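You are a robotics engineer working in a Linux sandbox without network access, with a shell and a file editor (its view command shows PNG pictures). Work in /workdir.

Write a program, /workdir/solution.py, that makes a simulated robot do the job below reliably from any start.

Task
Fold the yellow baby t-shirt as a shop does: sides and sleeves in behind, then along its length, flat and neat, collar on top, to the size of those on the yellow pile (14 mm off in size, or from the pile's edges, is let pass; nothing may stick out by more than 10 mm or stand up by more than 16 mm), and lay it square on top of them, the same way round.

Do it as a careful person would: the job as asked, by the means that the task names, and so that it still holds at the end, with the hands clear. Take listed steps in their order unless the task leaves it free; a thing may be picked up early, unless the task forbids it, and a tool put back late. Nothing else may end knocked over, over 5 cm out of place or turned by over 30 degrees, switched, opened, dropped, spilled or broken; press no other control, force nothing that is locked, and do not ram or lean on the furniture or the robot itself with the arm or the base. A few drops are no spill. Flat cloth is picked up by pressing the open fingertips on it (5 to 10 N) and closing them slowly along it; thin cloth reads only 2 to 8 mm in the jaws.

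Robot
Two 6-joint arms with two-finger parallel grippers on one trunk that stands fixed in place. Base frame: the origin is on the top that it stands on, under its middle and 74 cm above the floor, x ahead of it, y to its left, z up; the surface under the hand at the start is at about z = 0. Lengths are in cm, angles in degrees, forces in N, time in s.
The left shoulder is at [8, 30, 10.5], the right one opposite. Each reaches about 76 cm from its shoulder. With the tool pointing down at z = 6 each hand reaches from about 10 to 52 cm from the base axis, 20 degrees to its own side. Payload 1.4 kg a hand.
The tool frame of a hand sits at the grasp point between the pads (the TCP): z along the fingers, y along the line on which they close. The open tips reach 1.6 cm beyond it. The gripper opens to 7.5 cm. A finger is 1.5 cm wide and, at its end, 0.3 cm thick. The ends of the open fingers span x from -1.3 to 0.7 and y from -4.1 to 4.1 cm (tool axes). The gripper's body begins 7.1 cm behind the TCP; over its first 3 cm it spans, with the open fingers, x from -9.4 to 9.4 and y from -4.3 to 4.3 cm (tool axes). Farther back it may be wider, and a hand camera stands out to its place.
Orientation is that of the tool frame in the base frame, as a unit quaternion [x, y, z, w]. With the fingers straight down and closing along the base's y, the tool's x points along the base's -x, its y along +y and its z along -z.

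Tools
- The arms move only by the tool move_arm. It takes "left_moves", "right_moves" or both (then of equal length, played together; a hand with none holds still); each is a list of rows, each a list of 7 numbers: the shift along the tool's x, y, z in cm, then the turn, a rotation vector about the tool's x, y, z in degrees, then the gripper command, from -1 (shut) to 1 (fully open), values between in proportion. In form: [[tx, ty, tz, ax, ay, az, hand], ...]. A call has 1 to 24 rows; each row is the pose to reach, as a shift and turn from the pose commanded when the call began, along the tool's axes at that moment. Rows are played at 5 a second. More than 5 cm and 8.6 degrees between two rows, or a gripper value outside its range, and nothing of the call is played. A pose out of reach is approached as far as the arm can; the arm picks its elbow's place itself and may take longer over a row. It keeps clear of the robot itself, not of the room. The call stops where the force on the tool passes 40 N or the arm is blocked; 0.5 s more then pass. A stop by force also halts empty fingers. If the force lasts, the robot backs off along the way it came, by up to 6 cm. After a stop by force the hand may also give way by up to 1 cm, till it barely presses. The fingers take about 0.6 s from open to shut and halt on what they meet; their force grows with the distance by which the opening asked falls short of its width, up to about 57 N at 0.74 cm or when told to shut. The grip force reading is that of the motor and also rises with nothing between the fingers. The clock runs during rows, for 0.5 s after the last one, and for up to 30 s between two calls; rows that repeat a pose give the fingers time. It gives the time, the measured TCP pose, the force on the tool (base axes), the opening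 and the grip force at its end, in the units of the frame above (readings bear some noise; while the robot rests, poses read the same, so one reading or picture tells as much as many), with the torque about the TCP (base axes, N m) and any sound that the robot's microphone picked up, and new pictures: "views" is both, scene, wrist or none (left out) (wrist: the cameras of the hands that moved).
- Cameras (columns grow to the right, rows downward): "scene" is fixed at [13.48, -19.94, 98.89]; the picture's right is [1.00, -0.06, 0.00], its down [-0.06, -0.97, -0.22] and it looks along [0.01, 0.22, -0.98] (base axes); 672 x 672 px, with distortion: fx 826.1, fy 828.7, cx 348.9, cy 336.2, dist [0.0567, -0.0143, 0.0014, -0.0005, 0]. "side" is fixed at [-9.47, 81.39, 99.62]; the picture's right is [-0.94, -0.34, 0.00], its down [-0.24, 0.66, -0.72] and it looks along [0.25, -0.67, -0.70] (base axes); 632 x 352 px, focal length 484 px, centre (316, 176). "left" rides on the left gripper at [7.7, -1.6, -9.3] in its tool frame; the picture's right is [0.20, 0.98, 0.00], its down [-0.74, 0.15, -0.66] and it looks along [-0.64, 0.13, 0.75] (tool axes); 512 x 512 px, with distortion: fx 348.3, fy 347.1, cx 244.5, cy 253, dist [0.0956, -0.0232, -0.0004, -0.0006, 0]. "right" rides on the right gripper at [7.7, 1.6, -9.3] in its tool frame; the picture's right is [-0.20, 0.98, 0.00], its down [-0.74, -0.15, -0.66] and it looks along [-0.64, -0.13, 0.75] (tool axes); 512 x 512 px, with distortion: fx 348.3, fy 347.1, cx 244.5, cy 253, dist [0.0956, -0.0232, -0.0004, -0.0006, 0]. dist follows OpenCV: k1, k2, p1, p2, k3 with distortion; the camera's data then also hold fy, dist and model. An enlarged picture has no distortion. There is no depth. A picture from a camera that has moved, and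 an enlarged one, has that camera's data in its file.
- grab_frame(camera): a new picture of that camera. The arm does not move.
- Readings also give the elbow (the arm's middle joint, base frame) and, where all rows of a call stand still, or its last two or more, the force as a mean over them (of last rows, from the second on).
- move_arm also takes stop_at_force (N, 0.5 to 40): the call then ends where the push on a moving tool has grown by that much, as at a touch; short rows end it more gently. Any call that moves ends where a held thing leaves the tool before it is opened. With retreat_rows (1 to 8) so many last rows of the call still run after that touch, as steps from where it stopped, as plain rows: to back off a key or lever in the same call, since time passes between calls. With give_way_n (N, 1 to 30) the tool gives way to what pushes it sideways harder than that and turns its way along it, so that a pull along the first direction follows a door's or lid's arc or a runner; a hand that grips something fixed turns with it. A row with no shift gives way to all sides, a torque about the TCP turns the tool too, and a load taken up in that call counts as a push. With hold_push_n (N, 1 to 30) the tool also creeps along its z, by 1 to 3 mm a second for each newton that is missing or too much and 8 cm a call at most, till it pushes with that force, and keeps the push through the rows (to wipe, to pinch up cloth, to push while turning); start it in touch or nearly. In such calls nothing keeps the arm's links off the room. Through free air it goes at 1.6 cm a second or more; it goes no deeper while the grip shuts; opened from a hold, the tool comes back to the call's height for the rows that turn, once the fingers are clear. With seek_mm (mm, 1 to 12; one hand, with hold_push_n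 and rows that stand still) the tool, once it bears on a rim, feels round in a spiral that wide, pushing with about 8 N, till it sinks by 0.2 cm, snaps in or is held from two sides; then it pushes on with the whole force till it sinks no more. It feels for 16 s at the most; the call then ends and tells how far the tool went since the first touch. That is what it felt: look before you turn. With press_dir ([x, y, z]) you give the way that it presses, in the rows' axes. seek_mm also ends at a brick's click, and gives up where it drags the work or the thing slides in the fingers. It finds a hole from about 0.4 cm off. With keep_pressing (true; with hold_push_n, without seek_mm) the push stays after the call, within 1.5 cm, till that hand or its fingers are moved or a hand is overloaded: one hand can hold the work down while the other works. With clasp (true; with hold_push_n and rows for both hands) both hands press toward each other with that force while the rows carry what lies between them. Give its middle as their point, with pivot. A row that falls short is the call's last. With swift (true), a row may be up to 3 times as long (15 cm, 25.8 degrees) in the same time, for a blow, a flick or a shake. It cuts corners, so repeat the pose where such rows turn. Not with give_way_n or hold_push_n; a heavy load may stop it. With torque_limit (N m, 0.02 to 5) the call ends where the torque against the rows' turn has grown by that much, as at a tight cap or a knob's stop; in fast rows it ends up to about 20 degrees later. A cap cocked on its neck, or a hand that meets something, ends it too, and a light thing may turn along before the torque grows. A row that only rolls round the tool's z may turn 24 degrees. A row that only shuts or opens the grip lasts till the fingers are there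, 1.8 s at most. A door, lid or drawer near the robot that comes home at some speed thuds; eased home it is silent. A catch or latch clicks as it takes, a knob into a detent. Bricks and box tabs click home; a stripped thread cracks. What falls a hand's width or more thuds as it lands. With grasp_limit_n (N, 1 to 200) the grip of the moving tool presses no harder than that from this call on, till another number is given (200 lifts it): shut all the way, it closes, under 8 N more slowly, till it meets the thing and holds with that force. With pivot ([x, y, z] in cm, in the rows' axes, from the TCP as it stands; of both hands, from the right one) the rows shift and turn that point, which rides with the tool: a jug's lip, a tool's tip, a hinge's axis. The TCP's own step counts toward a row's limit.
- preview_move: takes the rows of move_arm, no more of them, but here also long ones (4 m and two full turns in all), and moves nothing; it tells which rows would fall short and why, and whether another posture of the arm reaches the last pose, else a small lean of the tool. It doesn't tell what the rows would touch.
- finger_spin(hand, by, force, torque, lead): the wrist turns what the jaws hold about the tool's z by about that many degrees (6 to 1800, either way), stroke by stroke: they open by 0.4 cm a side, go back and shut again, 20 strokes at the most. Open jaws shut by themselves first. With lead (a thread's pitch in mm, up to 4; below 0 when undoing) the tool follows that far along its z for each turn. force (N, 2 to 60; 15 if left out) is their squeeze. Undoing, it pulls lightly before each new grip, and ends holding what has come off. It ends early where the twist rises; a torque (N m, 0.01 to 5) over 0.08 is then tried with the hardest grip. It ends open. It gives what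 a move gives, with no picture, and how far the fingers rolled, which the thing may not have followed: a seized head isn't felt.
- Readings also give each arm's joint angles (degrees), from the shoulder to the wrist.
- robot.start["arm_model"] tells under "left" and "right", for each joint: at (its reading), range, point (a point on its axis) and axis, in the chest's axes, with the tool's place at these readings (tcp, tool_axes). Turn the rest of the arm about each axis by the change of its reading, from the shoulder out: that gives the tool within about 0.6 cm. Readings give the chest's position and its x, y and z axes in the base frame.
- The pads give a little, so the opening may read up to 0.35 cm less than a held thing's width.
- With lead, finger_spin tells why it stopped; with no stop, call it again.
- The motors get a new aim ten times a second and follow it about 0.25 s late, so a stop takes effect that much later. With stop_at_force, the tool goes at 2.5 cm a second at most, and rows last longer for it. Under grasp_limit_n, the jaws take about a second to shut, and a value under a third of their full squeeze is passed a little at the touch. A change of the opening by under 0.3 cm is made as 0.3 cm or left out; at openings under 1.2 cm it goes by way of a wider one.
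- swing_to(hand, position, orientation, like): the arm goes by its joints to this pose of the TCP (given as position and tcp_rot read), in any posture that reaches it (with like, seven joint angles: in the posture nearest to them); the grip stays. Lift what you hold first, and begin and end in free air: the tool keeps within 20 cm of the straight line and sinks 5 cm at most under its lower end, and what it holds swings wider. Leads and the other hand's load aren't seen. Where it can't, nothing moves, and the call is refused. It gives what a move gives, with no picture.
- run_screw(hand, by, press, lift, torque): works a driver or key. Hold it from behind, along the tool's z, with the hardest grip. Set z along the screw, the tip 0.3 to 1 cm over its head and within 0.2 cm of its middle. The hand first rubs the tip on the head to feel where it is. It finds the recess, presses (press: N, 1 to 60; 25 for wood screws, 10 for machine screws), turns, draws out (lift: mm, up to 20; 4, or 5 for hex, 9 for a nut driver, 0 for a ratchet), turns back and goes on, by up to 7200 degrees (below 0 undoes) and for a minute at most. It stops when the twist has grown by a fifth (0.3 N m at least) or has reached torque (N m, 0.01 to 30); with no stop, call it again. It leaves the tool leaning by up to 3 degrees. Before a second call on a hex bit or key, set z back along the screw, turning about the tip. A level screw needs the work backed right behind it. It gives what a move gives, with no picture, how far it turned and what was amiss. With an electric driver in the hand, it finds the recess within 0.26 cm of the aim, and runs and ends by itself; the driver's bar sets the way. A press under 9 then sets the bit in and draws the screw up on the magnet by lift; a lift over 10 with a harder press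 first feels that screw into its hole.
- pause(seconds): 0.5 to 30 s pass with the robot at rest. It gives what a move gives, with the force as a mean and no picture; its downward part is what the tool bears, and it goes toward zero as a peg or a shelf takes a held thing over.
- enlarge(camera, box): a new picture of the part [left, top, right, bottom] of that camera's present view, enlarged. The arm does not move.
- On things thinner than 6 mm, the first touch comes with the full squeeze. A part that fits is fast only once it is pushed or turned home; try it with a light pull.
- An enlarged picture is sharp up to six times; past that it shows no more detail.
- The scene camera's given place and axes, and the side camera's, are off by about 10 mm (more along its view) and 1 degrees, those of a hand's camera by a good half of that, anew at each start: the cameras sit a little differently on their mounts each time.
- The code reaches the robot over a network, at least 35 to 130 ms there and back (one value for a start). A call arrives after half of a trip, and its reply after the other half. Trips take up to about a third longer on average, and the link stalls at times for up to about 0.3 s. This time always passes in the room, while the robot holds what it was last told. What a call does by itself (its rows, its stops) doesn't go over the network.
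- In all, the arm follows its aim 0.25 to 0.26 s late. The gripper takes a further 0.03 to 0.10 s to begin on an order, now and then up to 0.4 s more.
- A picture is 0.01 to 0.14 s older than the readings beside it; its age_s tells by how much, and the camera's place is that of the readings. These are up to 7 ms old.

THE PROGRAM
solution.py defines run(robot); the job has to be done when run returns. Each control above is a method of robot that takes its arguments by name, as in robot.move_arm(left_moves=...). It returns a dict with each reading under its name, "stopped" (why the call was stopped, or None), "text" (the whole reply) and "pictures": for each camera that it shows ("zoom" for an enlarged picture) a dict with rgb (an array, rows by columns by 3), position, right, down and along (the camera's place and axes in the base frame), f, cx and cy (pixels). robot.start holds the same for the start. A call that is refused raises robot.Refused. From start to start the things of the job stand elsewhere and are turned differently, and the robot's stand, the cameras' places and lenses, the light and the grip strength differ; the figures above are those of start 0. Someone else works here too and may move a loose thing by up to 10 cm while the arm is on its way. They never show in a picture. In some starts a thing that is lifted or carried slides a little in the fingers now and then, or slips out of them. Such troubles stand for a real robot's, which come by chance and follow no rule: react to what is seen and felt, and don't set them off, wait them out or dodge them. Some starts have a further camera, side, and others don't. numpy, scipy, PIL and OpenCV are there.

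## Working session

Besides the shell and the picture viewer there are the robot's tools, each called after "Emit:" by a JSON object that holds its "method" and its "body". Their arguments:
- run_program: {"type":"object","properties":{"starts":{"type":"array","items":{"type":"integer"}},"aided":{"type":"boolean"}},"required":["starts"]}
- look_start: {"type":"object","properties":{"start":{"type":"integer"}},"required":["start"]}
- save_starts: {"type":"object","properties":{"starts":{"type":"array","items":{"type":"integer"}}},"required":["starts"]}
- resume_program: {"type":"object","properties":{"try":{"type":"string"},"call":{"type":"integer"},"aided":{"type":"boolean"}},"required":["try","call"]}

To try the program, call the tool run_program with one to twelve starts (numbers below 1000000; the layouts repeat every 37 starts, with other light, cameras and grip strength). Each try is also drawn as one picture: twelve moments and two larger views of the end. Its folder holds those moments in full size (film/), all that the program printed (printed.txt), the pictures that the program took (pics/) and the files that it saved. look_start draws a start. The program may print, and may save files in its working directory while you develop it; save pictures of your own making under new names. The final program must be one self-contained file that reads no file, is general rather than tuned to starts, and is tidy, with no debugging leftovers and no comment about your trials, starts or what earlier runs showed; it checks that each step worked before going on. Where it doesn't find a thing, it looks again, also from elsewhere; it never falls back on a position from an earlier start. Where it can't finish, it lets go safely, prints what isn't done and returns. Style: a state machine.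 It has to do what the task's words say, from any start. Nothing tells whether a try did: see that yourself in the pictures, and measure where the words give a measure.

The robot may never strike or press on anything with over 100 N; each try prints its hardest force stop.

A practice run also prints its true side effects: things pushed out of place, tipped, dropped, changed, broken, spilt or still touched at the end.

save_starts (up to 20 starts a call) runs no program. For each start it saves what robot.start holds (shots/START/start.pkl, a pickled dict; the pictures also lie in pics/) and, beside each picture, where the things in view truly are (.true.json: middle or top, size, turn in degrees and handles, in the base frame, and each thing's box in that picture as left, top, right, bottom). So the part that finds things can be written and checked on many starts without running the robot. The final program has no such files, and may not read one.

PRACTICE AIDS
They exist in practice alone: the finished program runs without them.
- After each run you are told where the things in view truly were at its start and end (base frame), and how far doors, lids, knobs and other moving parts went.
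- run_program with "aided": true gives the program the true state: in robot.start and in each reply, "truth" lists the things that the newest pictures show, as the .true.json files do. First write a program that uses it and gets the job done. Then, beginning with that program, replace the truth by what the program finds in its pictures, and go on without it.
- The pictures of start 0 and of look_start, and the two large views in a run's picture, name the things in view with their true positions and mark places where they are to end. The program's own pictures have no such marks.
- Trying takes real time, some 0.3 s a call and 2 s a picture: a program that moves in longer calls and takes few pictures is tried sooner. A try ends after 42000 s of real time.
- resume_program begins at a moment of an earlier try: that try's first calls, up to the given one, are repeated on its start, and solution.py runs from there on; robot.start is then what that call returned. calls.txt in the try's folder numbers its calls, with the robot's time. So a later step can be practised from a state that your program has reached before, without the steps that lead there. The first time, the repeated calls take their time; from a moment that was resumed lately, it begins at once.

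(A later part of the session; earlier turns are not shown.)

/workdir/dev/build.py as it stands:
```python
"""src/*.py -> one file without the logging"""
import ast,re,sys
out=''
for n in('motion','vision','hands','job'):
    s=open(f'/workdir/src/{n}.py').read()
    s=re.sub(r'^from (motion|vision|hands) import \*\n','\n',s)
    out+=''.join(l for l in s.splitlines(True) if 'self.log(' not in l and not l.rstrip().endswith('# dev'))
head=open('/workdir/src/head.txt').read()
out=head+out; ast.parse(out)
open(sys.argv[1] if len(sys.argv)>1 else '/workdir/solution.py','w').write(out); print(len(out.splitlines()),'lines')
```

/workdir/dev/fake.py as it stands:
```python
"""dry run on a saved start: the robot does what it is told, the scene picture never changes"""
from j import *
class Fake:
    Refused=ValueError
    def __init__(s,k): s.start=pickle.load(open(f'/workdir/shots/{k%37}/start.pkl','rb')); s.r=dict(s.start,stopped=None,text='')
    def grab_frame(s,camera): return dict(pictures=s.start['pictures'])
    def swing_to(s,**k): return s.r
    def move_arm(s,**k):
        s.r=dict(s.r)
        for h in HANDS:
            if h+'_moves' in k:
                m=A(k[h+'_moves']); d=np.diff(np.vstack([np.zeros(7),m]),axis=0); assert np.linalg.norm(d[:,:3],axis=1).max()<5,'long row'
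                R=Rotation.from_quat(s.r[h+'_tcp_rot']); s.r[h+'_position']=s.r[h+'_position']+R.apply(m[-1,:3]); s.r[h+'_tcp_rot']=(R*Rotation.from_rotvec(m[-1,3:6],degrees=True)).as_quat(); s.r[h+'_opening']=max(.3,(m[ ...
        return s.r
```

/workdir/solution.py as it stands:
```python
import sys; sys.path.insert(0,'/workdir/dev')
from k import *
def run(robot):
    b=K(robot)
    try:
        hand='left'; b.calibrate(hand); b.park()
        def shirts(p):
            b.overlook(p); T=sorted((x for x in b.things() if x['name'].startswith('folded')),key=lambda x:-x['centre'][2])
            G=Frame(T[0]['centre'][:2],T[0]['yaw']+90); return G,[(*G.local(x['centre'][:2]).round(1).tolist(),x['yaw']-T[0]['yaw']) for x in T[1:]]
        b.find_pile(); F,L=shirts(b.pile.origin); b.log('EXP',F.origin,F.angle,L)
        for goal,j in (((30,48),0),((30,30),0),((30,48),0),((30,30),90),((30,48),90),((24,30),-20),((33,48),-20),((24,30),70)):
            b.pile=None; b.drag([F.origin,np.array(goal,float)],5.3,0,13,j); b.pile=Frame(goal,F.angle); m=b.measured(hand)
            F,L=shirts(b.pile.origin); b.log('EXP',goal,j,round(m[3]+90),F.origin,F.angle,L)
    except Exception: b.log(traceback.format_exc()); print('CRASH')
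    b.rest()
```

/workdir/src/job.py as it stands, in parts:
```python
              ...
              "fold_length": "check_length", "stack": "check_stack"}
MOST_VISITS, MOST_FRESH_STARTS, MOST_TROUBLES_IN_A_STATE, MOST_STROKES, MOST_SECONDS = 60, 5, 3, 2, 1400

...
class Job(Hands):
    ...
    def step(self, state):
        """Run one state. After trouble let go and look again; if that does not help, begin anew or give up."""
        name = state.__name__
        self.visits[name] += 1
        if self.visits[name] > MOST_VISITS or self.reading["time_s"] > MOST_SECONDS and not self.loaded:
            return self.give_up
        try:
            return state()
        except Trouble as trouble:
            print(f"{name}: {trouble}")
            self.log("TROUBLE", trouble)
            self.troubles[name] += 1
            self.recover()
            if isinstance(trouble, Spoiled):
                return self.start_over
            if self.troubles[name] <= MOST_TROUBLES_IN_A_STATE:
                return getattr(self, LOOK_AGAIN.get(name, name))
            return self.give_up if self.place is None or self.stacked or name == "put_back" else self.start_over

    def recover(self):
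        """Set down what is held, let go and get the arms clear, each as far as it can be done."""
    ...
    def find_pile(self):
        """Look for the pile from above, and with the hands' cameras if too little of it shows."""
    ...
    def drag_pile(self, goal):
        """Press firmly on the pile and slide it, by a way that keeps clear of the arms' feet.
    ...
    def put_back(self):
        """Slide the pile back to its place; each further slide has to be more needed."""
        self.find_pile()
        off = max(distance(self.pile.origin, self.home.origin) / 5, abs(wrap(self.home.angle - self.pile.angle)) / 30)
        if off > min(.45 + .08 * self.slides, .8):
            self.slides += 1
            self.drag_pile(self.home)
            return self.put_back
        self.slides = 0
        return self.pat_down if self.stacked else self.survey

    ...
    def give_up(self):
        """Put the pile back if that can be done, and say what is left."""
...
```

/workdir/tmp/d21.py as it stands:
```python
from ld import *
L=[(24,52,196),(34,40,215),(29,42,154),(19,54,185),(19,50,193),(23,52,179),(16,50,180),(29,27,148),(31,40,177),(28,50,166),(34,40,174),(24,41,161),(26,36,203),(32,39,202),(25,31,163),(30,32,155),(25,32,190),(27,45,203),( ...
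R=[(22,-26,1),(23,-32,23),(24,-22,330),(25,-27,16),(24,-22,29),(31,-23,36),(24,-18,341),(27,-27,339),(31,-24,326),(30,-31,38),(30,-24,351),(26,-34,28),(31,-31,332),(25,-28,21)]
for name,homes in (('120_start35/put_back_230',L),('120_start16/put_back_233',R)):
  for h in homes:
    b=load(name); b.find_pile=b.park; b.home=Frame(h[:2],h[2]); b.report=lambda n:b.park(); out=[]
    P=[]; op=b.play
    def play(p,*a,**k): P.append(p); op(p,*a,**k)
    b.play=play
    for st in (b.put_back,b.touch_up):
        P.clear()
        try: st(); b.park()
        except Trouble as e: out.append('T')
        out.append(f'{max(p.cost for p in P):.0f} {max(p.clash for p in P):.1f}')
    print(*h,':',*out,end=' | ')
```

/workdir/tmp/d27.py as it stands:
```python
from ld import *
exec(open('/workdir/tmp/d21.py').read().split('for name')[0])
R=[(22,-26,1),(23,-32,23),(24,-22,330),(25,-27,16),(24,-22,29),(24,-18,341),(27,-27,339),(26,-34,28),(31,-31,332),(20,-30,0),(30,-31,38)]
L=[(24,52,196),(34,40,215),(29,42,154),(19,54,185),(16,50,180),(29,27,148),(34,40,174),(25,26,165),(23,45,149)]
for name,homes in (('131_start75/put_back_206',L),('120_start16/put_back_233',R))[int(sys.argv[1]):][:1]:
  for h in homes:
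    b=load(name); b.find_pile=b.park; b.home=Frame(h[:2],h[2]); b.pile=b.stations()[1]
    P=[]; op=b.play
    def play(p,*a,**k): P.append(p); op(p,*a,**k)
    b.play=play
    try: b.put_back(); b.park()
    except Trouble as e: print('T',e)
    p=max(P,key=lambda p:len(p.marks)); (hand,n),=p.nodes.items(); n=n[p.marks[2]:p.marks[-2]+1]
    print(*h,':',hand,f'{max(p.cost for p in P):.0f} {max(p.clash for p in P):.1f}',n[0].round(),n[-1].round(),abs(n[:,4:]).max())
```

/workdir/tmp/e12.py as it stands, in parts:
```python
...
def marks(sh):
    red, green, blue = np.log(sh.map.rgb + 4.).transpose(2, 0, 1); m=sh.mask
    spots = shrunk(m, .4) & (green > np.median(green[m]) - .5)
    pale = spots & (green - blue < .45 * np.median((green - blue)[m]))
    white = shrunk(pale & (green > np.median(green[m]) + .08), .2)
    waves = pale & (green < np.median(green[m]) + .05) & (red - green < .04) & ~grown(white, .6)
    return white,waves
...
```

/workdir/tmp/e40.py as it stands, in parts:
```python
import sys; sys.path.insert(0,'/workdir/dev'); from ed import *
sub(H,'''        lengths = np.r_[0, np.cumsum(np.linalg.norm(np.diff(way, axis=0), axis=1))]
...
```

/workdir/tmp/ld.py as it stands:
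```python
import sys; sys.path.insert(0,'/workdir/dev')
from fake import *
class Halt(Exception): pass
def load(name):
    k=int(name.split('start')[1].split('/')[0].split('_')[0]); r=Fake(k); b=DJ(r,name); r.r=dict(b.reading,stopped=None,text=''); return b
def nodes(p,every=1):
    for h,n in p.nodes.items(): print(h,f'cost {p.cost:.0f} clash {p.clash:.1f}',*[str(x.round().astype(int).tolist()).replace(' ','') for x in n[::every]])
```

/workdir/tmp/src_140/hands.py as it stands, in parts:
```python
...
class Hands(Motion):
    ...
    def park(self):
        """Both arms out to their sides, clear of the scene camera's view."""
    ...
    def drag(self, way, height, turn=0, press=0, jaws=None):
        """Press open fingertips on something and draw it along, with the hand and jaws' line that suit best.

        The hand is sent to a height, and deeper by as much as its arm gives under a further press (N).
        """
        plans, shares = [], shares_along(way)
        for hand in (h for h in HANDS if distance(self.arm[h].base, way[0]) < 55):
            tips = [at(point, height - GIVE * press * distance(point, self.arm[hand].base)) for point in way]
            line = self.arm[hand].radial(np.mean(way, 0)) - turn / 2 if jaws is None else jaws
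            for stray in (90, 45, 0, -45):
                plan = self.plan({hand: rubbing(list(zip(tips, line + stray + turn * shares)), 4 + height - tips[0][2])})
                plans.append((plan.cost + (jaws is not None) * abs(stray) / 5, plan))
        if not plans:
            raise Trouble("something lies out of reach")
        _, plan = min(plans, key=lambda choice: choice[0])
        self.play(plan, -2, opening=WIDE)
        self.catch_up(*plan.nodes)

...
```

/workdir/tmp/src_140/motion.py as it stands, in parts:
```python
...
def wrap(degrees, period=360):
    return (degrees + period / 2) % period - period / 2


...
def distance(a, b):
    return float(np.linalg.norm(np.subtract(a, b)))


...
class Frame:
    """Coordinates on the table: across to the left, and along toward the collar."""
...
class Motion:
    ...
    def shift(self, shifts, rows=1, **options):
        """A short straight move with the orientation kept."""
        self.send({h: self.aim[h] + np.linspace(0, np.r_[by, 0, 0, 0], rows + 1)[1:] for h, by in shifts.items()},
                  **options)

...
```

```bash
cd /workdir; for k in 2003 75 13; do grep -A8 "Traceback" runs/143_start$k/log.txt; grep EXP runs/143_start$k/log.txt; echo; done; grep -A22 "EXP (30, 58) 0" runs/142_start2003/log.txt | grep -v "plan cost" | cut -c1-120 | head -14
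```

```text
Traceback (most recent call last):
  File "solution.py", line 12, in run
    b.pile=None; b.drag([F.origin,np.array(goal,float)],5.3,0,13,j); b.pile=Frame(goal,F.angle); m=b.measured(hand)
                 ~~~~~~^^^^^^^^^^^^^^^^^^^^^^^^^^^^^^^^^^^^^^^^^^^^
  File "/workdir/src/hands.py", line 260, in drag
    self.catch_up(*plan.nodes)
    ~~~~~~~~~~~~~^^^^^^^^^^^^^
  File "/workdir/src/hands.py", line 268, in catch_up
    self.send({hand: self.aim[hand] + np.linspace(0, missing, 4)[1:]})
EXP [29.3 41.5] 154.0 [(-1.2, 0.3, 1.0), (-0.4, 0.8, -2.0)]
EXP (30, 48) 0 180 [29.7 47.2] 151.0 [(-1.1, 0.3, 1.0), (-0.3, 0.7, -1.0)]
EXP (30, 30) 0 181 [30.8 30. ] 153.0 [(-1.3, 0.3, 1.0), (-0.5, 0.8, -2.0)]
EXP (30, 48) 0 180 [29.5 47.4] 151.0 [(-1.0, 0.2, 1.0), (-0.3, 0.7, -2.0)]
EXP (30, 30) 90 90 [30.  29.7] 151.0 [(-1.1, 0.3, 1.0), (-0.4, 0.7, -1.0)]
EXP (30, 48) 90 90 [29.4 47.8] 151.0 [(-1.1, 0.1, 1.0), (-0.3, 0.6, -1.0)]
EXP (24, 30) -20 161 [24.9 29.3] 152.0 [(-1.1, 0.3, 1.0), (-0.4, 0.7, -1.0)]
EXP (33, 48) -20 159 [33.  48.3] 151.0 [(-1.0, 0.2, 1.0), (-0.2, 0.6, -2.0)]

EXP [23.5 52. ] 196.0 [(-0.2, 0.4, 1.0), (0.4, 0.9, -1.0)]
EXP (30, 48) 0 180 [29.7 47.7] 196.0 [(-0.3, 0.4, 1.0), (0.2, 1.0, -1.0)]
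EXP (30, 30) 0 181 [30.8 29.9] 197.0 [(-0.3, 0.3, 1.0), (0.2, 0.9, -2.0)]
EXP (30, 48) 0 179 [29.9 47.7] 196.0 [(-0.3, 0.3, 1.0), (0.3, 0.9, -2.0)]
EXP (30, 30) 90 90 [30.1 29.7] 196.0 [(-0.4, 0.4, 1.0), (0.1, 1.0, -2.0)]
EXP (30, 48) 90 91 [29.3 47.6] 196.0 [(-0.3, 0.3, 1.0), (0.3, 0.9, -1.0)]
EXP (24, 30) -20 161 [24.7 29.6] 198.0 [(-0.4, 0.2, 1.0), (0.2, 0.7, -2.0)]
EXP (33, 48) -20 160 [33.1 48.3] 197.0 [(-0.3, 0.3, 1.0), (0.4, 0.8, -2.0)]
EXP (24, 30) 70 71 [24.7 29.5] 197.0 [(-0.3, 0.1, 1.0), (0.3, 0.7, -2.0)]

EXP [28.4 50.5] 166.0 [(-1.6, 0.4, 1.0), (-1.0, 0.9, -2.0)]
EXP (30, 48) 0 180 [29.9 48.4] 166.0 [(-1.6, 0.4, 2.0), (-1.0, 1.0, -1.0)]
EXP (30, 30) 0 181 [30.5 29.6] 168.0 [(-1.7, 0.4, 1.0), (-1.1, 1.0, -1.0)]
EXP (30, 48) 0 180 [29.9 47.7] 167.0 [(-1.7, 0.4, 1.0), (-1.0, 0.9, -2.0)]
EXP (30, 30) 90 90 [29.9 29.9] 167.0 [(-1.7, 0.3, 1.0), (-1.1, 0.9, -2.0)]
EXP (30, 48) 90 91 [29.5 47.5] 167.0 [(-1.7, 0.3, 1.0), (-1.0, 0.9, -2.0)]
EXP (24, 30) -20 161 [24.5 29.5] 168.0 [(-1.7, 0.4, 1.0), (-1.1, 0.9, -2.0)]
EXP (33, 48) -20 160 [33.  47.7] 167.0 [(-1.7, 0.3, 1.0), (-1.0, 0.9, -2.0)]
EXP (24, 30) 70 71 [24.3 29.7] 168.0 [(-1.7, 0.3, 1.0), (-1.1, 0.7, -2.0)]

EXP (30, 58) 0 180 [29.8 57.3] 152.0 [(-1.2, 0.3, 1.0), (-0.4, 0.8, -1.0)]
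  #40 t=92 w=105 |l [30.2 30.1  3.5] d=[ 0.2  0.1 -0.1] [90.  0.  0.] o=7.46 f=-0.5
  #41 t=93 w=106 |l [30.3 30.   3.4] d=[ 0.1 -0.  -0.1] [90.  0.  0.] o=7.46 f=-0.4
  #42 t=95 w=108 |l [30.2 30.1 12.2] d=[-0.  -0.  -0.3] [90.  0.  0.] o=7.46 f=-2.7
  #43 t=97 w=110 |l [29.5 30.9 19.7] d=[ 0.1 -0.   0. ] [138.  24. -14.] o=7.46 f=1.1
OVER [30. 30.] [30.9 29.6 32.2]
EXP (30, 30) 0 180 [30.2 57.6] 155.0 [(16.2, -8.3, 0.0), (0.8, 0.3, -4.0)]
  #44 t=104 w=117 |l [30.1 57.7  4.3] d=[ 0.1 -0.3  1.7] [90.  0.  0.] o=7.45 f=9.4
  #45 t=105 w=119 |l [30.1 57.7  4.3] d=[ 0.  -0.   1.7] [90.  0.  0.] o=7.45 f=9.9
  #46 t=106 w=121 |l [30.1 57.8 11.3] d=[ 0.1  0.  -0.3] [90.  0.  8.] o=7.46 f=2.7
  #47 t=110 w=124 |l [28.2 57.8 21.5] d=[ 0.   0.2 -0.1] [178.  28.   4.] o=7.46 f=-2.9
OVER [30. 58.] [30.1 57.5 34.9]
EXP (30, 58) 0 180 [30.2 57.6] 155.0 [(16.2, -8.3, 0.0), (0.8, 0.3, -4.0)]
  #50 t=124 w=155 |l [30.4 30.8  4.1] d=[0.4 0.8 0.5] [0. 0. 0.] o=7.45 f=2.6
```

```bash
cd /workdir; grep -B3 -A1 "Trouble:\|Error" runs/143_start2003/log.txt runs/141_start2010/log.txt | cut -c1-260; grep -B4 Traceback runs/143_start2003/log.txt | cut -c1-200; sed -n 428,470p src/motion.py; python3 - <<'E'
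import sys; sys.path.insert(0,'/workdir/dev'); from ed import *
sub(H,"            for stray in (90, 45, 0, -45):","            for stray in (90, 45, 0, -45) if jaws is None else (0, 20, -20):")
sub(H,"(jaws is not None) * abs(stray) / 5","(jaws is not None) * abs(stray)")
E
cd tmp/dry && export PYTHONPATH=$PYTHONPATH:/workdir/tmp; (timeout 200 python3 ../d27.py 1 > ../o1.txt 2>&1 &) ; timeout 200 python3 ../d27.py 0; sleep 5; cat ../o1.txt
```

```text
runs/143_start2003/log.txt-         ~~~~~~~~~~~~^^^^^^^^^^^
runs/143_start2003/log.txt-  File "/workdir/src/motion.py", line 462, in send
runs/143_start2003/log.txt-    raise Trouble("a pose is out of reach")
runs/143_start2003/log.txt:motion.Trouble: a pose is out of reach
runs/143_start2003/log.txt-
--
runs/141_start2010/log.txt-         ~~~~~~~~~~~~^^^^^^^^^^^
runs/141_start2010/log.txt-  File "/workdir/src/motion.py", line 462, in send
runs/141_start2010/log.txt-    raise Trouble("a pose is out of reach")
runs/141_start2010/log.txt:motion.Trouble: a pose is out of reach
runs/141_start2010/log.txt-
DETOUR ["left hand out of reach, approached as far as the arm can: row 1 (row 1: the arm would meet the robot's body; short by 0.4 cm and 0.0 degrees)"]
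DETOUR ["left hand out of reach, approached as far as the arm can: row 1 (row 1: the arm would meet the robot's body; short by 0.8 cm and 0.0 degrees)"]
DETOUR ["left hand out of reach, approached as far as the arm can: row 1 (row 1: the arm would meet the robot's body; short by 2.3 cm and 0.0 degrees)"]
  #86 t=208 w=285 |l [25.2 29.9  5.6] d=[0. 0. 0.] [-20.   8.   4.] o=7.41 f=16.8
Traceback (most recent call last):

    def settle(self):
        """After a move was cut short, command the intended pose anew, since rows count from the last command."""
        while self.astray:
            hand = self.astray.pop()
            places, rotations = self.commands(hand, self.aim[hand][None])
            try:
24 52 196 : left 21 -1.5 [  17.    1.    4. -106.    0.    0.] [ 24.  53.   5. -73.  -8.  16.] 16.0
34 40 215 : left 4 -1.6 [  17.    1.    4. -115.    0.    0.] [ 35.  41.   4. -76.   0.   0.] 0.0
29 42 154 : left 22 -1.6 [ 17.   1.   4. -93.   0.   0.] [ 29.  43.   5. -92.   0.   8.] 8.0
19 54 185 : left 8 -1.3 [ 17.   1.   4. -74.   0.   0.] [ 19.  55.   5. -54.   0.   0.] 0.0
16 50 180 : left 25 -1.3 [ 17.   1.   4. -88.   0.   0.] [ 15.  51.   5. -73.  -8.  24.] 24.0
29 27 148 : left 10 -1.5 [  17.    1.    4. -101.    0.    0.] [  30.   27.    5. -121.    0.    0.] 0.0
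34 40 174 : left 15 -1.1 [  17.    1.    4. -111.    0.    0.] [  35.   41.    4. -102.    0.    8.] 8.0
25 26 165 : left 3 -1.4 [  17.    1.    4. -100.    0.    0.] [  25.   27.    5. -117.    0.    0.] 0.0
23 45 149 : left 8 -1.5 [ 17.   1.   4. -62.   0.   0.] [ 23.  46.   5. -81.   0.   8.] 8.0
```

```bash
cd /workdir; grep -n "def release" -A12 src/hands.py; grep -n "def lower" -A12 src/hands.py; grep -n "def away_from_foot" -A6 src/*.py; sed -n 84,88p src/motion.py
```

```text
316:    def release(self):
317-        """Open the fingers and lift them off whatever they touch."""
318-        self.shift({h: (0, 0, 0) for h in HANDS}, rows=2, opening=2.5)
319-        if low := [h for h in HANDS if self.aim[h][2] < 12]:
320-            self.shift({h: np.r_[-2.5 * np.sin(np.radians(self.aim[h][4:])), 1] for h in low}, rows=2)
321-            self.shift({h: (0, 0, 4) for h in low}, rows=2)
322-
323-    def part_arms(self):
324-        """Let the robot itself find a way for each arm to its side, the higher one first."""
325-        for hand in sorted(HANDS, key=lambda h: -self.aim[h][2]):
326-            self.aim[hand] = np.array([34, 34 * SIDE[hand], 22, 0, 25, 0], float)
327-            self.astray.add(hand)
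328-            self.settle()
308:    def lower(self, place):
309-        """Bring any cloth that hangs from the fingers down to the table, with the hands no farther apart."""
310-        if aloft := [h for h in HANDS if self.grip[h] < .5 and self.aim[h][2] > 4]:
311-            half = np.clip(distance(self.tip("left"), self.tip("right")) / 2 - .5, 5, 10) * (len(aloft) - 1)
312-            ends = {h: np.clip(place, (20, -6), (32, 6)) + (0, half * SIDE[h]) for h in aloft}
313-            paths = {h: [Stop(at(end + (4, 0), 20)), Stop(at(end, 3), speed=12)] for h, end in ends.items()}
314-            self.go({h: paths.get(h, [Stop(PARK * [1, SIDE[h], 1])] * 2) for h in HANDS})
315-
316-    def release(self):
317-        """Open the fingers and lift them off whatever they touch."""
318-        self.shift({h: (0, 0, 0) for h in HANDS}, rows=2, opening=2.5)
319-        if low := [h for h in HANDS if self.aim[h][2] < 12]:
320-            self.shift({h: np.r_[-2.5 * np.sin(np.radians(self.aim[h][4:])), 1] for h in low}, rows=2)
src/hands.py:145:    def away_from_foot(self, hand, point):
src/hands.py-146-        """The nearest place over which an arm can hold its hand high."""
src/hands.py-147-        base = self.arm[hand].base
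src/hands.py-148-        return point + max(25 - distance(point, base), 0) * unit(point - base)
src/hands.py-149-
src/hands.py-150-    def overlook(self, point):
src/hands.py-151-        """The view of the nearer hand's camera from straight above a point, as high as the arm can hold it."""
# Capsules (end, end, radius) round the left half of the robot's fixed parts.
BODY = (((.8, 0, 0), (-.3, 0, 5.7), 5.4), ((-.3, 0, 5.7), (-9, 0, 39), 3.2),
        ((6, 30, 0), (6, 30, 11.8), 6.5), ((5.5, 23.6, 3.5), (5.5, 36.4, 3.5), 5.4))
FARTHEST_X = 55.5
```

```bash
cd /workdir; python3 - <<'E'
import sys; sys.path.insert(0,'/workdir/dev'); from ed import *
sub(H,"        self.shift({h: (0, 0, 0) for h in HANDS}, rows=2, opening=2.5)\n","        if shut := [h for h in HANDS if self.grip[h] < 2.5]:\n            self.shift({h: (0, 0, 0) for h in shut}, rows=2, opening=2.5)\n")
sub(J,'''        """Slide the pile back to its place; each further slide has to be more needed."""
        self.find_pile()
        off = max(distance(self.pile.origin, self.home.origin) / 5, abs(wrap(self.home.angle - self.pile.angle)) / 30)
''','''        """Slide the pile back, in two stages where a wrist cannot turn that far; each further slide has to be more needed."""
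        self.find_pile()
        (x, y), turn = self.home.origin, wrap(self.home.angle - self.pile.angle)
        if self.loaded and abs(y) > 38 and abs(self.pile.origin[1]) < 15:
            stage = (max((x + self.pile.origin[0]) / 2 + 2, 25), np.sign(y) * np.clip(abs(y) - 17, 26, 33))
            self.drag_pile(Frame(stage, self.pile.angle + turn / 2))
            return self.put_back
        off = max(distance(self.pile.origin, self.home.origin) / 5, abs(turn) / 30)
''')
s=open('/workdir/tmp/d27.py').read()
s=s.replace("    try: b.put_back(); b.park()","    try: b.put_back(); b.put_back(); b.park()")
s=s[:s.index("    p=max(P")]+'''    print(*h,f'{max(p.cost for p in P):.0f} {max(p.clash for p in P):.1f}',end=' ')
    for p in P:
        if len(p.marks)>=5: (hand,n),=p.nodes.items(); n=n[p.marks[2]:p.marks[-2]+1]; print(hand[0],round(p.cost),n[0,[0,1,3]].round(),n[-1,[0,1,3]].round(),abs(n[:,4:]).max(),end=' | ')
    print()
'''
open('/workdir/tmp/d27.py','w').write(s)
E
cd tmp/dry && export PYTHONPATH=$PYTHONPATH:/workdir/tmp; cat ../o1.txt | head -3; (timeout 200 python3 ../d27.py 1 > ../o1.txt 2>&1 &) ; timeout 200 python3 ../d27.py 0; cat ../o1.txt
```

```text
22 -26 1 : right 13 -1.3 [39.  0.  3. 65.  0.  8.] [ 21. -27.   6.  66.   0.   0.] 8.0
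23 -32 23 : right 14 -1.4 [39.  0.  3. 65.  0.  8.] [ 22. -33.   5.  90.   0.   0.] 8.0
24 -22 330 : right 14 -1.6 [39.  0.  3. 70.  0.  8.] [ 23. -23.   5.  37.   0.   0.] 8.0
24 52 196 5 -1.6 l 4 [  17.    1. -108.] [ 25.  34. -99.] 0.0 | l 5 [25. 33. 89.] [24. 53. 98.] 0.0 | 
34 40 215 3 -1.2 l 3 [  17.    1. -115.] [ 28.  27. -96.] 0.0 | l 3 [ 28.  26. -98.] [ 35.  41. -78.] 0.0 | 
29 42 154 4 -1.5 l 3 [  17.    1. -101.] [  25.   27. -116.] 0.0 | l 4 [25. 26. 82.] [29. 43. 68.] 0.0 | 
19 54 185 5 -1.5 l 4 [  17.    1. -105.] [  25.   34. -102.] 0.0 | l 5 [ 25.  33. 105.] [ 19.  55. 107.] 0.0 | 
16 50 180 5 -1.5 l 4 [  17.    1. -104.] [  25.   34. -104.] 0.0 | l 5 [ 25.  33. 115.] [ 15.  51. 115.] 0.0 | 
29 27 148 10 -1.5 l 10 [  17.    1. -101.] [  30.   27. -121.] 0.0 | 
34 40 174 4 -1.5 l 4 [  17.    1. -111.] [  28.   27. -115.] 0.0 | l 4 [28. 26. 67.] [35. 41. 63.] 0.0 | 
25 26 165 3 -1.4 l 3 [  17.    1. -100.] [  25.   27. -117.] 0.0 | 
23 45 149 5 -1.3 l 2 [ 17.   1. -99.] [  25.   29. -116.] 0.0 | l 5 [25. 28. 99.] [23. 46. 82.] 0.0 | 
```

```bash
cd /workdir; python3 - <<'E'
import sys,pickle,glob; sys.path.insert(0,'/workdir/dev'); from ed import *
sub(J,"and not self.loaded:\n            return self.give_up\n","and not self.loaded:\n            return self.give_up()\n")
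sub(J,"60, 5, 3, 2, 1400","60, 5, 3, 2, 1250")
print([k for k in pickle.load(open(glob.glob('/workdir/shots/*/start.pkl')[0],'rb')) if 'time' in k])
E
cat tmp/o1.txt | cut -c1-90; python3 dev/build.py; python3 dev/unused.py; cp solution.py tmp/sol_144.py; rm -rf tmp/src_144; cp -r src tmp/src_144
cd tmp/dry && export PYTHONPATH=$PYTHONPATH:/workdir/tmp; python3 - <<'E'
from ld import *
b=load('131_start75/put_back_206'); print(b.reading.get('time_s')); b.find_pile=b.park; print(b.step(b.put_back)); b.recover(); print('ok')
E
```

```text
['time_s']
22 -26 1 13 -1.3 r 13 [39.  0. 65.] [ 21. -27.  66.] 8.0 | 
23 -32 23 14 -1.4 r 14 [39.  0. 65.] [ 22. -33.  90.] 8.0 | 
24 -22 330 14 -1.6 r 14 [39.  0. 70.] [ 23. -23.  37.] 8.0 | 
25 -27 16 13 -1.5 r 13 [39.  0. 65.] [ 24. -28.  83.] 8.0 | 
24 -22 29 13 -1.5 r 13 [39.  0. 65.] [ 23. -23.  97.] 8.0 | 
24 -18 341 10 -1.2 l 10 [ 39.   0. 425.] [ 23. -19. 404.] 8.0 | 
27 -27 339 13 -1.4 r 13 [39.  0. 76.] [ 26. -28.  53.] 8.0 | 
26 -34 28 14 -1.6 r 14 [39.  0. 65.] [ 26. -35.  96.] 8.0 | 
31 -31 332 8 -1.2 r 8 [39.  0. 89.] [ 31. -32.  58.] 8.0 | 
20 -30 0 14 -1.3 r 14 [39.  0. 65.] [ 19. -31.  65.] 8.0 | 
30 -31 38 14 -1.6 r 14 [39.  0. 65.] [ 30. -32. 107.] 8.0 | 
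1974 lines
longest 137 []
520.0
<bound method Job.put_back of <j.DJ object at 0x7f4a8cbcc6e0>>
ok
```

Emit:
{"method": "run_program", "body": {"starts": [3000,3002,3006,3013,3017,3020,3024,3028,3033,3035]}}

```text
start 3000: the program ran to its end; ended at 612 s after 233 calls; force stops 0; side effects: none; picture: runs/144_start3000/film.png
truly, at the start (base frame, cm): yellow baby t-shirt middle [23.9, 11.0, 1.7], its own corners (two of the hem, then the upper outer ends) [[22.2, 7.0, 0.2], [25.6, 9.3, 0.2], [17.5, 18.8, 0.2], [31.5, 11.3, 1.2]], the middle of its top edge [25.3, 2.3, 0.3], 35% lying open; folded baby t-shirt middle [33.9, 40.0, 5.0], turned 125.0 degrees; aloe sample pack middle [39.5, -39.5, 1.2], turned 94.0 degrees; folded baby t-shirt middle [33.5, 40.7, 3.0], turned 126.0 degrees; folded baby t-shirt middle [33.3, 39.9, 1.0], turned 123.0 degrees; rose sample pack middle [30.0, -39.5, 1.2], turned 85.0 degrees; camomile sample pack middle [20.5, -39.5, 1.2], turned 92.0 degrees; teal sample box left front ear middle [42.6, -58.6, 0.2], turned to -0.0 degrees (shut 90.0, open 0.0); teal sample box front wall middle [30.0, -58.7, 0.2], turned to -0.0 degrees (shut 90.0, open 0.0); teal sample box left side middle [42.6, -69.8, 0.2], turned to 0.0 degrees (shut 90.0, open 0.0)
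truly, at the end (base frame, cm): yellow baby t-shirt middle [34.6, 40.3, 7.2], its own corners (two of the hem, then the upper outer ends) [[29.4, 36.4, 6.4], [30.0, 40.3, 6.5], [33.1, 37.0, 7.7], [29.6, 40.0, 6.7]], the middle of its top edge [26.8, 37.2, 6.2], 28% lying open; folded baby t-shirt middle [34.1, 38.9, 5.0], turned 110.0 degrees; folded baby t-shirt middle [33.7, 38.9, 3.0], turned 111.0 degrees; folded baby t-shirt middle [33.4, 38.0, 1.0], turned 108.0 degrees; rose sample pack middle [30.0, -39.5, 1.2], turned 85.0 degrees; camomile sample pack middle [20.5, -39.5, 1.2], turned 92.0 degrees
truly, parts that move: teal sample box left front ear turns from 90 (shut) to 0 (open) degrees: -0 at the start, -0 to -0 on the way, -0 at the end; teal sample box front wall turns from 90 (shut) to 0 (open) degrees: -0 at the start, -0 to -0 on the way, -0 at the end; teal sample box left side turns from 90 (shut) to 0 (open) degrees: 0 at the start, 0 to 0 on the way, 0 at the end; teal sample box inner wall turns from 90 (shut) to 0 (open) degrees: -0 at the start, -0 to -0 on the way, -0 at the end; teal sample box wall top turns from 90 (shut) to 0 (open) degrees: -0 at the start, -0 to -0 on the way, -0 at the end

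start 3002: the program ran to its end; ended at 672 s after 242 calls; force stops 0; side effects: none; picture: runs/144_start3002/film.png
truly, at the start (base frame, cm): yellow baby t-shirt middle [23.8, 10.9, 1.7], its own corners (two of the hem, then the upper outer ends) [[21.7, 7.1, 0.2], [25.4, 9.1, 0.2], [18.3, 19.4, 0.2], [31.4, 10.5, 1.2]], the middle of its top edge [24.3, 2.1, 0.3], 35% lying open; folded baby t-shirt middle [29.3, 41.5, 5.0], turned 64.0 degrees; folded baby t-shirt middle [29.5, 42.7, 3.0], turned 65.0 degrees; aloe sample pack middle [34.5, -44.5, 1.2], turned 94.0 degrees; folded baby t-shirt middle [28.8, 42.2, 1.0], turned 62.0 degrees; rose sample pack middle [25.0, -44.5, 1.2], turned 85.0 degrees; camomile sample pack middle [15.5, -44.5, 1.2], turned 92.0 degrees
truly, at the end (base frame, cm): yellow baby t-shirt middle [30.0, 41.3, 7.3], its own corners (two of the hem, then the upper outer ends) [[23.6, 41.8, 6.6], [28.2, 46.5, 6.5], [25.8, 41.0, 7.4], [28.1, 46.4, 7.5]], the middle of its top edge [22.0, 46.0, 6.0], 27% lying open; folded baby t-shirt middle [30.5, 42.2, 5.0], turned 62.0 degrees; folded baby t-shirt middle [30.7, 43.3, 3.0], turned 63.0 degrees; folded baby t-shirt middle [29.8, 42.7, 1.0], turned 61.0 degrees; aloe sample pack middle [34.5, -44.5, 1.2], turned 94.0 degrees; rose sample pack middle [25.0, -44.5, 1.2], turned 85.0 degrees; camomile sample pack middle [15.5, -44.5, 1.2], turned 92.0 degrees
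truly, parts that move: teal sample box inner wall turns from 90 (shut) to 0 (open) degrees: -0 at the start, -0 to -0 on the way, -0 at the end; teal sample box wall top turns from 90 (shut) to 0 (open) degrees: -0 at the start, -0 to -0 on the way, -0 at the end; teal sample box front wall turns from 90 (shut) to 0 (open) degrees: -0 at the start, -0 to -0 on the way, -0 at the end; teal sample box back wall turns from 90 (shut) to 0 (open) degrees: -0 at the start, -0 to -0 on the way, -0 at the end

start 3006: the program ran to its end; ended at 678 s after 246 calls; force stops 0; side effects: none; picture: runs/144_start3006/film.png
truly, at the start (base frame, cm): yellow baby t-shirt middle [26.0, 23.7, 1.7], its own corners (two of the hem, then the upper outer ends) [[23.1, 20.5, 0.2], [27.1, 21.6, 0.2], [22.5, 33.2, 0.2], [33.3, 21.6, 1.2]], the middle of its top edge [24.5, 15.1, 0.3], 35% lying open; aloe sample pack middle [39.5, -34.5, 1.2], turned 94.0 degrees; rose sample pack middle [30.0, -34.5, 1.2], turned 85.0 degrees; camomile sample pack middle [20.5, -34.5, 1.2], turned 92.0 degrees; teal sample box inner wall middle [30.0, -48.2, 0.2], turned to -0.0 degrees (shut 90.0, open 0.0); teal sample box left front ear middle [42.6, -53.6, 0.2], turned to -0.0 degrees (shut 90.0, open 0.0); teal sample box right front ear middle [17.4, -53.6, 0.2], turned to -0.0 degrees (shut 90.0, open 0.0); teal sample box left side middle [42.6, -64.8, 0.2], turned to 0.0 degrees (shut 90.0, open 0.0); teal sample box middle [30.0, -64.8, 0.2], turned -180.0 degrees
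truly, at the end (base frame, cm): yellow baby t-shirt middle [16.5, 50.1, 7.3], its own corners (two of the hem, then the upper outer ends) [[10.4, 45.1, 6.3], [11.5, 53.4, 6.4], [12.3, 47.6, 6.6], [13.2, 52.8, 7.5]], the middle of its top edge [6.9, 50.7, 6.1], 29% lying open; aloe sample pack middle [39.5, -34.5, 1.2], turned 94.0 degrees; rose sample pack middle [30.0, -34.5, 1.2], turned 85.0 degrees; camomile sample pack middle [20.5, -34.5, 1.2], turned 92.0 degrees; teal sample box inner wall middle [30.0, -48.2, 0.2], turned to -0.0 degrees (shut 90.0, open 0.0)
truly, parts that move: teal sample box inner wall turns from 90 (shut) to 0 (open) degrees: -0 at the start, -0 to -0 on the way, -0 at the end; teal sample box left front ear turns from 90 (shut) to 0 (open) degrees: -0 at the start, -0 to -0 on the way, -0 at the end; teal sample box right front ear turns from 90 (shut) to 0 (open) degrees: -0 at the start, -0 to -0 on the way, -0 at the end; teal sample box left side turns from 90 (shut) to 0 (open) degrees: 0 at the start, 0 to 0 on the way, 0 at the end; teal sample box right back ear turns from 90 (shut) to 0 (open) degrees: 0 at the start, 0 to 0 on the way, 0 at the end

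start 3013: the program ran to its end; ended at 1294 s after 461 calls; force stops 0; side effects: none; picture: runs/144_start3013/film.png
truly, at the start (base frame, cm): yellow baby t-shirt middle [20.2, 4.6, 1.7], its own corners (two of the hem, then the upper outer ends) [[20.7, 8.9, 0.2], [18.1, 5.7, 0.2], [28.5, -1.2, 0.2], [13.0, 2.1, 1.2]], the middle of its top edge [16.5, 12.5, 0.3], 35% lying open; folded baby t-shirt middle [23.8, -21.9, 5.0], turned -61.0 degrees; folded baby t-shirt middle [24.3, -22.6, 3.0], turned -59.0 degrees; folded baby t-shirt middle [24.4, -21.6, 1.0], turned -62.0 degrees; camomile sample pack middle [24.5, 54.5, 1.2], turned -88.0 degrees; rose sample pack middle [15.0, 54.5, 1.2], turned -95.0 degrees; aloe sample pack middle [5.5, 54.5, 1.2], turned -86.0 degrees
truly, at the end (base frame, cm): yellow baby t-shirt middle [28.3, 0.8, 1.6], its own corners (two of the hem, then the upper outer ends) [[29.9, -3.4, 0.2], [31.7, 6.0, 0.1], [17.9, -5.3, 0.5], [24.7, -1.3, 1.7]], the middle of its top edge [24.8, -9.6, 0.2], 30% lying open; folded baby t-shirt middle [22.9, -20.7, 5.0], turned -62.0 degrees; folded baby t-shirt middle [23.3, -21.2, 3.0], turned -61.0 degrees; folded baby t-shirt middle [23.5, -20.2, 1.0], turned -63.0 degrees
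truly, parts that move: teal sample box inner wall turns from 90 (shut) to 0 (open) degrees: -0 at the start, -0 to -0 on the way, -0 at the end; teal sample box wall top turns from 90 (shut) to 0 (open) degrees: -0 at the start, -0 to -0 on the way, -0 at the end; teal sample box front wall turns from 90 (shut) to 0 (open) degrees: -0 at the start, -0 to -0 on the way, -0 at the end; teal sample box left front ear turns from 90 (shut) to 0 (open) degrees: -0 at the start, -0 to -0 on the way, -0 at the end; teal sample box right side turns from 90 (shut) to 0 (open) degrees: 0 at the start, 0 to 0 on the way, 0 at the end; teal sample box left side turns from 90 (shut) to 0 (open) degrees: 0 at the start, 0 to 0 on the way, 0 at the end; teal sample box right front ear turns from 90 (shut) to 0 (open) degrees: -0 at the start, -0 to -0 on the way, -0 at the end
turn_packet: the folded shirt is rumpled
square_up: the shirt does not lie square on the pile
put_back: a pose is out of reach
Not done: the shirt does not lie folded and square on the pile.

start 3017: the program ran to its end; ended at 679 s after 245 calls; force stops 0; side effects: none; picture: runs/144_start3017/film.png
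truly, at the start (base frame, cm): yellow baby t-shirt middle [20.2, 13.7, 1.7], its own corners (two of the hem, then the upper outer ends) [[20.9, 18.0, 0.2], [18.2, 14.9, 0.2], [28.3, 7.6, 0.2], [13.0, 11.5, 1.2]], the middle of its top edge [16.8, 21.8, 0.3], 35% lying open; folded baby t-shirt middle [23.5, -17.6, 5.0], turned -109.0 degrees; folded baby t-shirt middle [23.4, -19.2, 3.0], turned -108.0 degrees; folded baby t-shirt middle [24.1, -18.7, 1.0], turned -111.0 degrees
truly, at the end (base frame, cm): yellow baby t-shirt middle [24.1, -19.1, 7.2], its own corners (two of the hem, then the upper outer ends) [[29.6, -19.1, 6.7], [29.0, -24.1, 6.5], [29.3, -18.0, 7.3], [27.8, -23.9, 7.8]], the middle of its top edge [31.3, -23.8, 6.3], 27% lying open; folded baby t-shirt middle [24.9, -18.3, 5.0], turned -105.0 degrees; folded baby t-shirt middle [24.8, -19.9, 3.0], turned -104.0 degrees; folded baby t-shirt middle [25.5, -19.4, 1.0], turned -106.0 degrees

start 3020: the program ran to its end; ended at 664 s after 246 calls; force stops 0; side effects: none; picture: runs/144_start3020/film.png
truly, at the start (base frame, cm): yellow baby t-shirt middle [20.3, 1.3, 1.7], its own corners (two of the hem, then the upper outer ends) [[18.5, -2.6, 0.2], [22.0, -0.4, 0.2], [14.2, 9.4, 0.2], [27.9, 1.4, 1.2]], the middle of its top edge [21.4, -7.4, 0.3], 34% lying open; folded baby t-shirt middle [24.9, 32.3, 5.0], turned 100.0 degrees; folded baby t-shirt middle [24.5, 32.4, 3.0], turned 101.0 degrees; folded baby t-shirt middle [24.1, 31.7, 1.0], turned 99.0 degrees; camomile sample pack middle [15.5, -54.5, 1.2], turned 92.0 degrees
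truly, at the end (base frame, cm): yellow baby t-shirt middle [26.4, 33.0, 7.2], its own corners (two of the hem, then the upper outer ends) [[19.0, 27.7, 7.3], [21.2, 34.8, 6.9], [25.3, 35.6, 7.2], [21.9, 33.2, 7.8]], the middle of its top edge [17.7, 33.7, 7.2], 27% lying open; folded baby t-shirt middle [25.5, 32.9, 5.0], turned 91.0 degrees; folded baby t-shirt middle [25.0, 33.5, 3.0], turned 92.0 degrees; folded baby t-shirt middle [24.7, 32.9, 1.0], turned 90.0 degrees

start 3024: the program ran to its end; ended at 978 s after 355 calls; force stops 0; side effects: none; picture: runs/144_start3024/film.png
truly, at the start (base frame, cm): yellow baby t-shirt middle [17.8, 2.9, 1.7], its own corners (two of the hem, then the upper outer ends) [[21.2, 5.6, 0.2], [17.1, 5.1, 0.2], [19.8, -7.1, 0.2], [11.0, 6.1, 1.2]], the middle of its top edge [20.7, 11.2, 0.3], 35% lying open; folded baby t-shirt middle [31.0, -23.9, 5.0], turned -124.0 degrees; folded baby t-shirt middle [30.6, -24.7, 3.0], turned -123.0 degrees; folded baby t-shirt middle [31.4, -24.3, 1.0], turned -125.0 degrees; camomile sample pack middle [24.5, 54.5, 1.2], turned -88.0 degrees; aloe sample pack middle [5.5, 54.5, 1.2], turned -86.0 degrees
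truly, at the end (base frame, cm): yellow baby t-shirt middle [31.5, -23.4, 7.2], its own corners (two of the hem, then the upper outer ends) [[40.0, -22.5, 6.5], [35.8, -26.6, 6.6], [36.3, -22.2, 7.2], [33.1, -26.7, 7.9]], the middle of its top edge [38.6, -27.6, 6.3], 27% lying open; folded baby t-shirt middle [31.6, -23.1, 5.0], turned -111.0 degrees; folded baby t-shirt middle [31.5, -24.6, 3.0], turned -109.0 degrees; folded baby t-shirt middle [32.4, -23.8, 1.0], turned -112.0 degrees
truly, parts that move: teal sample box inner wall turns from 90 (shut) to 0 (open) degrees: -0 at the start, -0 to -0 on the way, -0 at the end; teal sample box wall top turns from 90 (shut) to 0 (open) degrees: -0 at the start, -0 to -0 on the way, -0 at the end; teal sample box front wall turns from 90 (shut) to 0 (open) degrees: -0 at the start, -0 to -0 on the way, -0 at the end; teal sample box left front ear turns from 90 (shut) to 0 (open) degrees: -0 at the start, -0 to -0 on the way, -0 at the end; teal sample box left side turns from 90 (shut) to 0 (open) degrees: 0 at the start, 0 to 0 on the way, 0 at the end; teal sample box right side turns from 90 (shut) to 0 (open) degrees: 0 at the start, 0 to 0 on the way, 0 at the end

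start 3028: the program ran to its end; ended at 799 s after 282 calls; force stops 0; side effects: none; picture: runs/144_start3028/film.png
truly, at the start (base frame, cm): yellow baby t-shirt middle [21.0, 4.8, 1.7], its own corners (two of the hem, then the upper outer ends) [[22.4, 8.9, 0.2], [19.2, 6.3, 0.2], [27.9, -2.6, 0.2], [13.5, 4.0, 1.2]], the middle of its top edge [19.0, 13.4, 0.3], 35% lying open; folded baby t-shirt middle [30.5, -24.1, 5.0], turned -99.0 degrees; folded baby t-shirt middle [30.5, -25.4, 3.0], turned -98.0 degrees; folded baby t-shirt middle [31.1, -25.1, 1.0], turned -101.0 degrees; camomile sample pack middle [24.5, 54.5, 1.2], turned -88.0 degrees; rose sample pack middle [15.0, 54.5, 1.2], turned -95.0 degrees; aloe sample pack middle [5.5, 54.5, 1.2], turned -86.0 degrees
truly, at the end (base frame, cm): yellow baby t-shirt middle [31.7, -24.4, 7.1], its own corners (two of the hem, then the upper outer ends) [[38.3, -22.6, 6.7], [37.8, -28.7, 7.1], [36.1, -21.4, 7.0], [36.1, -27.1, 7.3]], the middle of its top edge [40.2, -26.8, 6.2], 28% lying open; folded baby t-shirt middle [32.4, -24.9, 5.0], turned -92.0 degrees; folded baby t-shirt middle [32.5, -25.8, 3.0], turned -92.0 degrees; folded baby t-shirt middle [33.1, -25.3, 1.0], turned -94.0 degrees
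truly, parts that move: teal sample box inner wall turns from 90 (shut) to 0 (open) degrees: -0 at the start, -0 to -0 on the way, -0 at the end; teal sample box wall top turns from 90 (shut) to 0 (open) degrees: -0 at the start, -0 to -0 on the way, -0 at the end; teal sample box front wall turns from 90 (shut) to 0 (open) degrees: -0 at the start, -0 to -0 on the way, -0 at the end; teal sample box left front ear turns from 90 (shut) to 0 (open) degrees: -0 at the start, -0 to -0 on the way, -0 at the end; teal sample box right front ear turns from 90 (shut) to 0 (open) degrees: -0 at the start, -0 to -0 on the way, -0 at the end; teal sample box right side turns from 90 (shut) to 0 (open) degrees: 0 at the start, 0 to 0 on the way, 0 at the end; teal sample box left side turns from 90 (shut) to 0 (open) degrees: 0 at the start, 0 to 0 on the way, 0 at the end

start 3033: the program ran to its end; ended at 1154 s after 408 calls; force stops 0; side effects: none; picture: runs/144_start3033/film.png
truly, at the start (base frame, cm): yellow baby t-shirt middle [17.8, -1.2, 1.7], its own corners (two of the hem, then the upper outer ends) [[14.4, -3.8, 0.2], [18.5, -3.5, 0.2], [16.1, 8.8, 0.2], [24.6, -4.6, 1.2]], the middle of its top edge [14.7, -9.4, 0.3], 35% lying open; folded baby t-shirt middle [25.9, 29.5, 5.0], turned 98.0 degrees; folded baby t-shirt middle [25.5, 29.7, 3.0], turned 100.0 degrees; folded baby t-shirt middle [25.0, 29.0, 1.0], turned 97.0 degrees; aloe sample pack middle [29.5, -49.5, 1.2], turned 94.0 degrees; rose sample pack middle [20.0, -49.5, 1.2], turned 85.0 degrees; camomile sample pack middle [10.5, -49.5, 1.2], turned 92.0 degrees; teal sample box inner wall middle [20.0, -63.2, 0.2], turned to -0.0 degrees (shut 90.0, open 0.0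); teal sample box left front ear middle [32.6, -68.6, 0.2], turned to -0.0 degrees (shut 90.0, open 0.0); teal sample box wall top middle [20.0, -65.9, 0.2], turned to -0.0 degrees (shut 90.0, open 0.0)
truly, at the end (base frame, cm): yellow baby t-shirt middle [26.5, 28.0, 7.2], its own corners (two of the hem, then the upper outer ends) [[20.3, 24.0, 6.4], [21.9, 32.3, 6.6], [21.5, 27.0, 7.3], [24.0, 31.4, 6.5]], the middle of its top edge [17.5, 28.0, 6.8], 29% lying open; folded baby t-shirt middle [26.5, 28.7, 5.0], turned 87.0 degrees; folded baby t-shirt middle [26.4, 29.5, 3.0], turned 88.0 degrees; folded baby t-shirt middle [25.8, 29.0, 1.0], turned 86.0 degrees; aloe sample pack middle [29.5, -49.5, 1.2], turned 94.0 degrees; rose sample pack middle [20.0, -49.5, 1.2], turned 85.0 degrees
truly, parts that move: teal sample box inner wall turns from 90 (shut) to 0 (open) degrees: -0 at the start, -0 to -0 on the way, -0 at the end; teal sample box left front ear turns from 90 (shut) to 0 (open) degrees: -0 at the start, -0 to -0 on the way, -0 at the end; teal sample box wall top turns from 90 (shut) to 0 (open) degrees: -0 at the start, -0 to -0 on the way, -0 at the end; teal sample box front wall turns from 90 (shut) to 0 (open) degrees: -0 at the start, -0 to -0 on the way, -0 at the end; teal sample box right front ear turns from 90 (shut) to 0 (open) degrees: -0 at the start, -0 to -0 on the way, -0 at the end; teal sample box right side turns from 90 (shut) to 0 (open) degrees: 0 at the start, 0 to 0 on the way, 0 at the end; teal sample box left side turns from 90 (shut) to 0 (open) degrees: 0 at the start, 0 to 0 on the way, 0 at the end; teal sample box back wall turns from 90 (shut) to 0 (open) degrees: -0 at the start, -0 to -0 on the way, -0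 at the end
turn_packet: the folded shirt measures 15.0 by 16.8 cm
turn_over: the fingers do not get hold of the cloth

start 3035: the program ran to its end; ended at 595 s after 224 calls; force stops 0; side effects: none; picture: runs/144_start3035/film.png
truly, at the start (base frame, cm): yellow baby t-shirt middle [22.8, 23.2, 1.7], its own corners (two of the hem, then the upper outer ends) [[19.9, 20.0, 0.2], [23.9, 21.1, 0.2], [19.3, 32.7, 0.2], [30.1, 21.1, 1.2]], the middle of its top edge [21.3, 14.6, 0.3], 35% lying open; aloe sample pack middle [34.5, -34.5, 1.2], turned 94.0 degrees; rose sample pack middle [25.0, -34.5, 1.2], turned 85.0 degrees; teal sample box inner wall middle [25.0, -48.2, 0.2], turned to -0.0 degrees (shut 90.0, open 0.0); camomile sample pack middle [15.5, -34.5, 1.2], turned 92.0 degrees; folded baby t-shirt middle [23.5, 52.0, 5.0], turned 106.0 degrees; folded baby t-shirt middle [23.1, 52.1, 3.0], turned 107.0 degrees; folded baby t-shirt middle [22.7, 51.4, 1.0], turned 105.0 degrees; teal sample box front wall middle [25.0, -53.7, 0.2], turned to -0.0 degrees (shut 90.0, open 0.0); teal sample box right front ear middle [12.4, -53.6, 0.2], turned to -0.0 degrees (shut 90.0, open 0.0)
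truly, at the end (base frame, cm): yellow baby t-shirt middle [25.1, 52.4, 7.2], its own corners (two of the hem, then the upper outer ends) [[19.6, 48.2, 6.5], [18.8, 56.7, 6.6], [20.6, 47.7, 7.3], [19.9, 53.3, 7.2]], the middle of its top edge [16.4, 52.9, 6.2], 27% lying open; aloe sample pack middle [34.5, -34.5, 1.2], turned 94.0 degrees; camomile sample pack middle [15.5, -34.5, 1.2], turned 92.0 degrees; teal sample box inner wall middle [25.0, -48.2, 0.2], turned to -0.0 degrees (shut 90.0, open 0.0); folded baby t-shirt middle [24.2, 52.3, 5.0], turned 102.0 degrees
truly, parts that move: teal sample box inner wall turns from 90 (shut) to 0 (open) degrees: -0 at the start, -0 to -0 on the way, -0 at the end; teal sample box front wall turns from 90 (shut) to 0 (open) degrees: -0 at the start, -0 to -0 on the way, -0 at the end; teal sample box right front ear turns from 90 (shut) to 0 (open) degrees: -0 at the start, -0 to -0 on the way, -0 at the end; teal sample box wall top turns from 90 (shut) to 0 (open) degrees: -0 at the start, -0 to -0 on the way, -0 at the end
```

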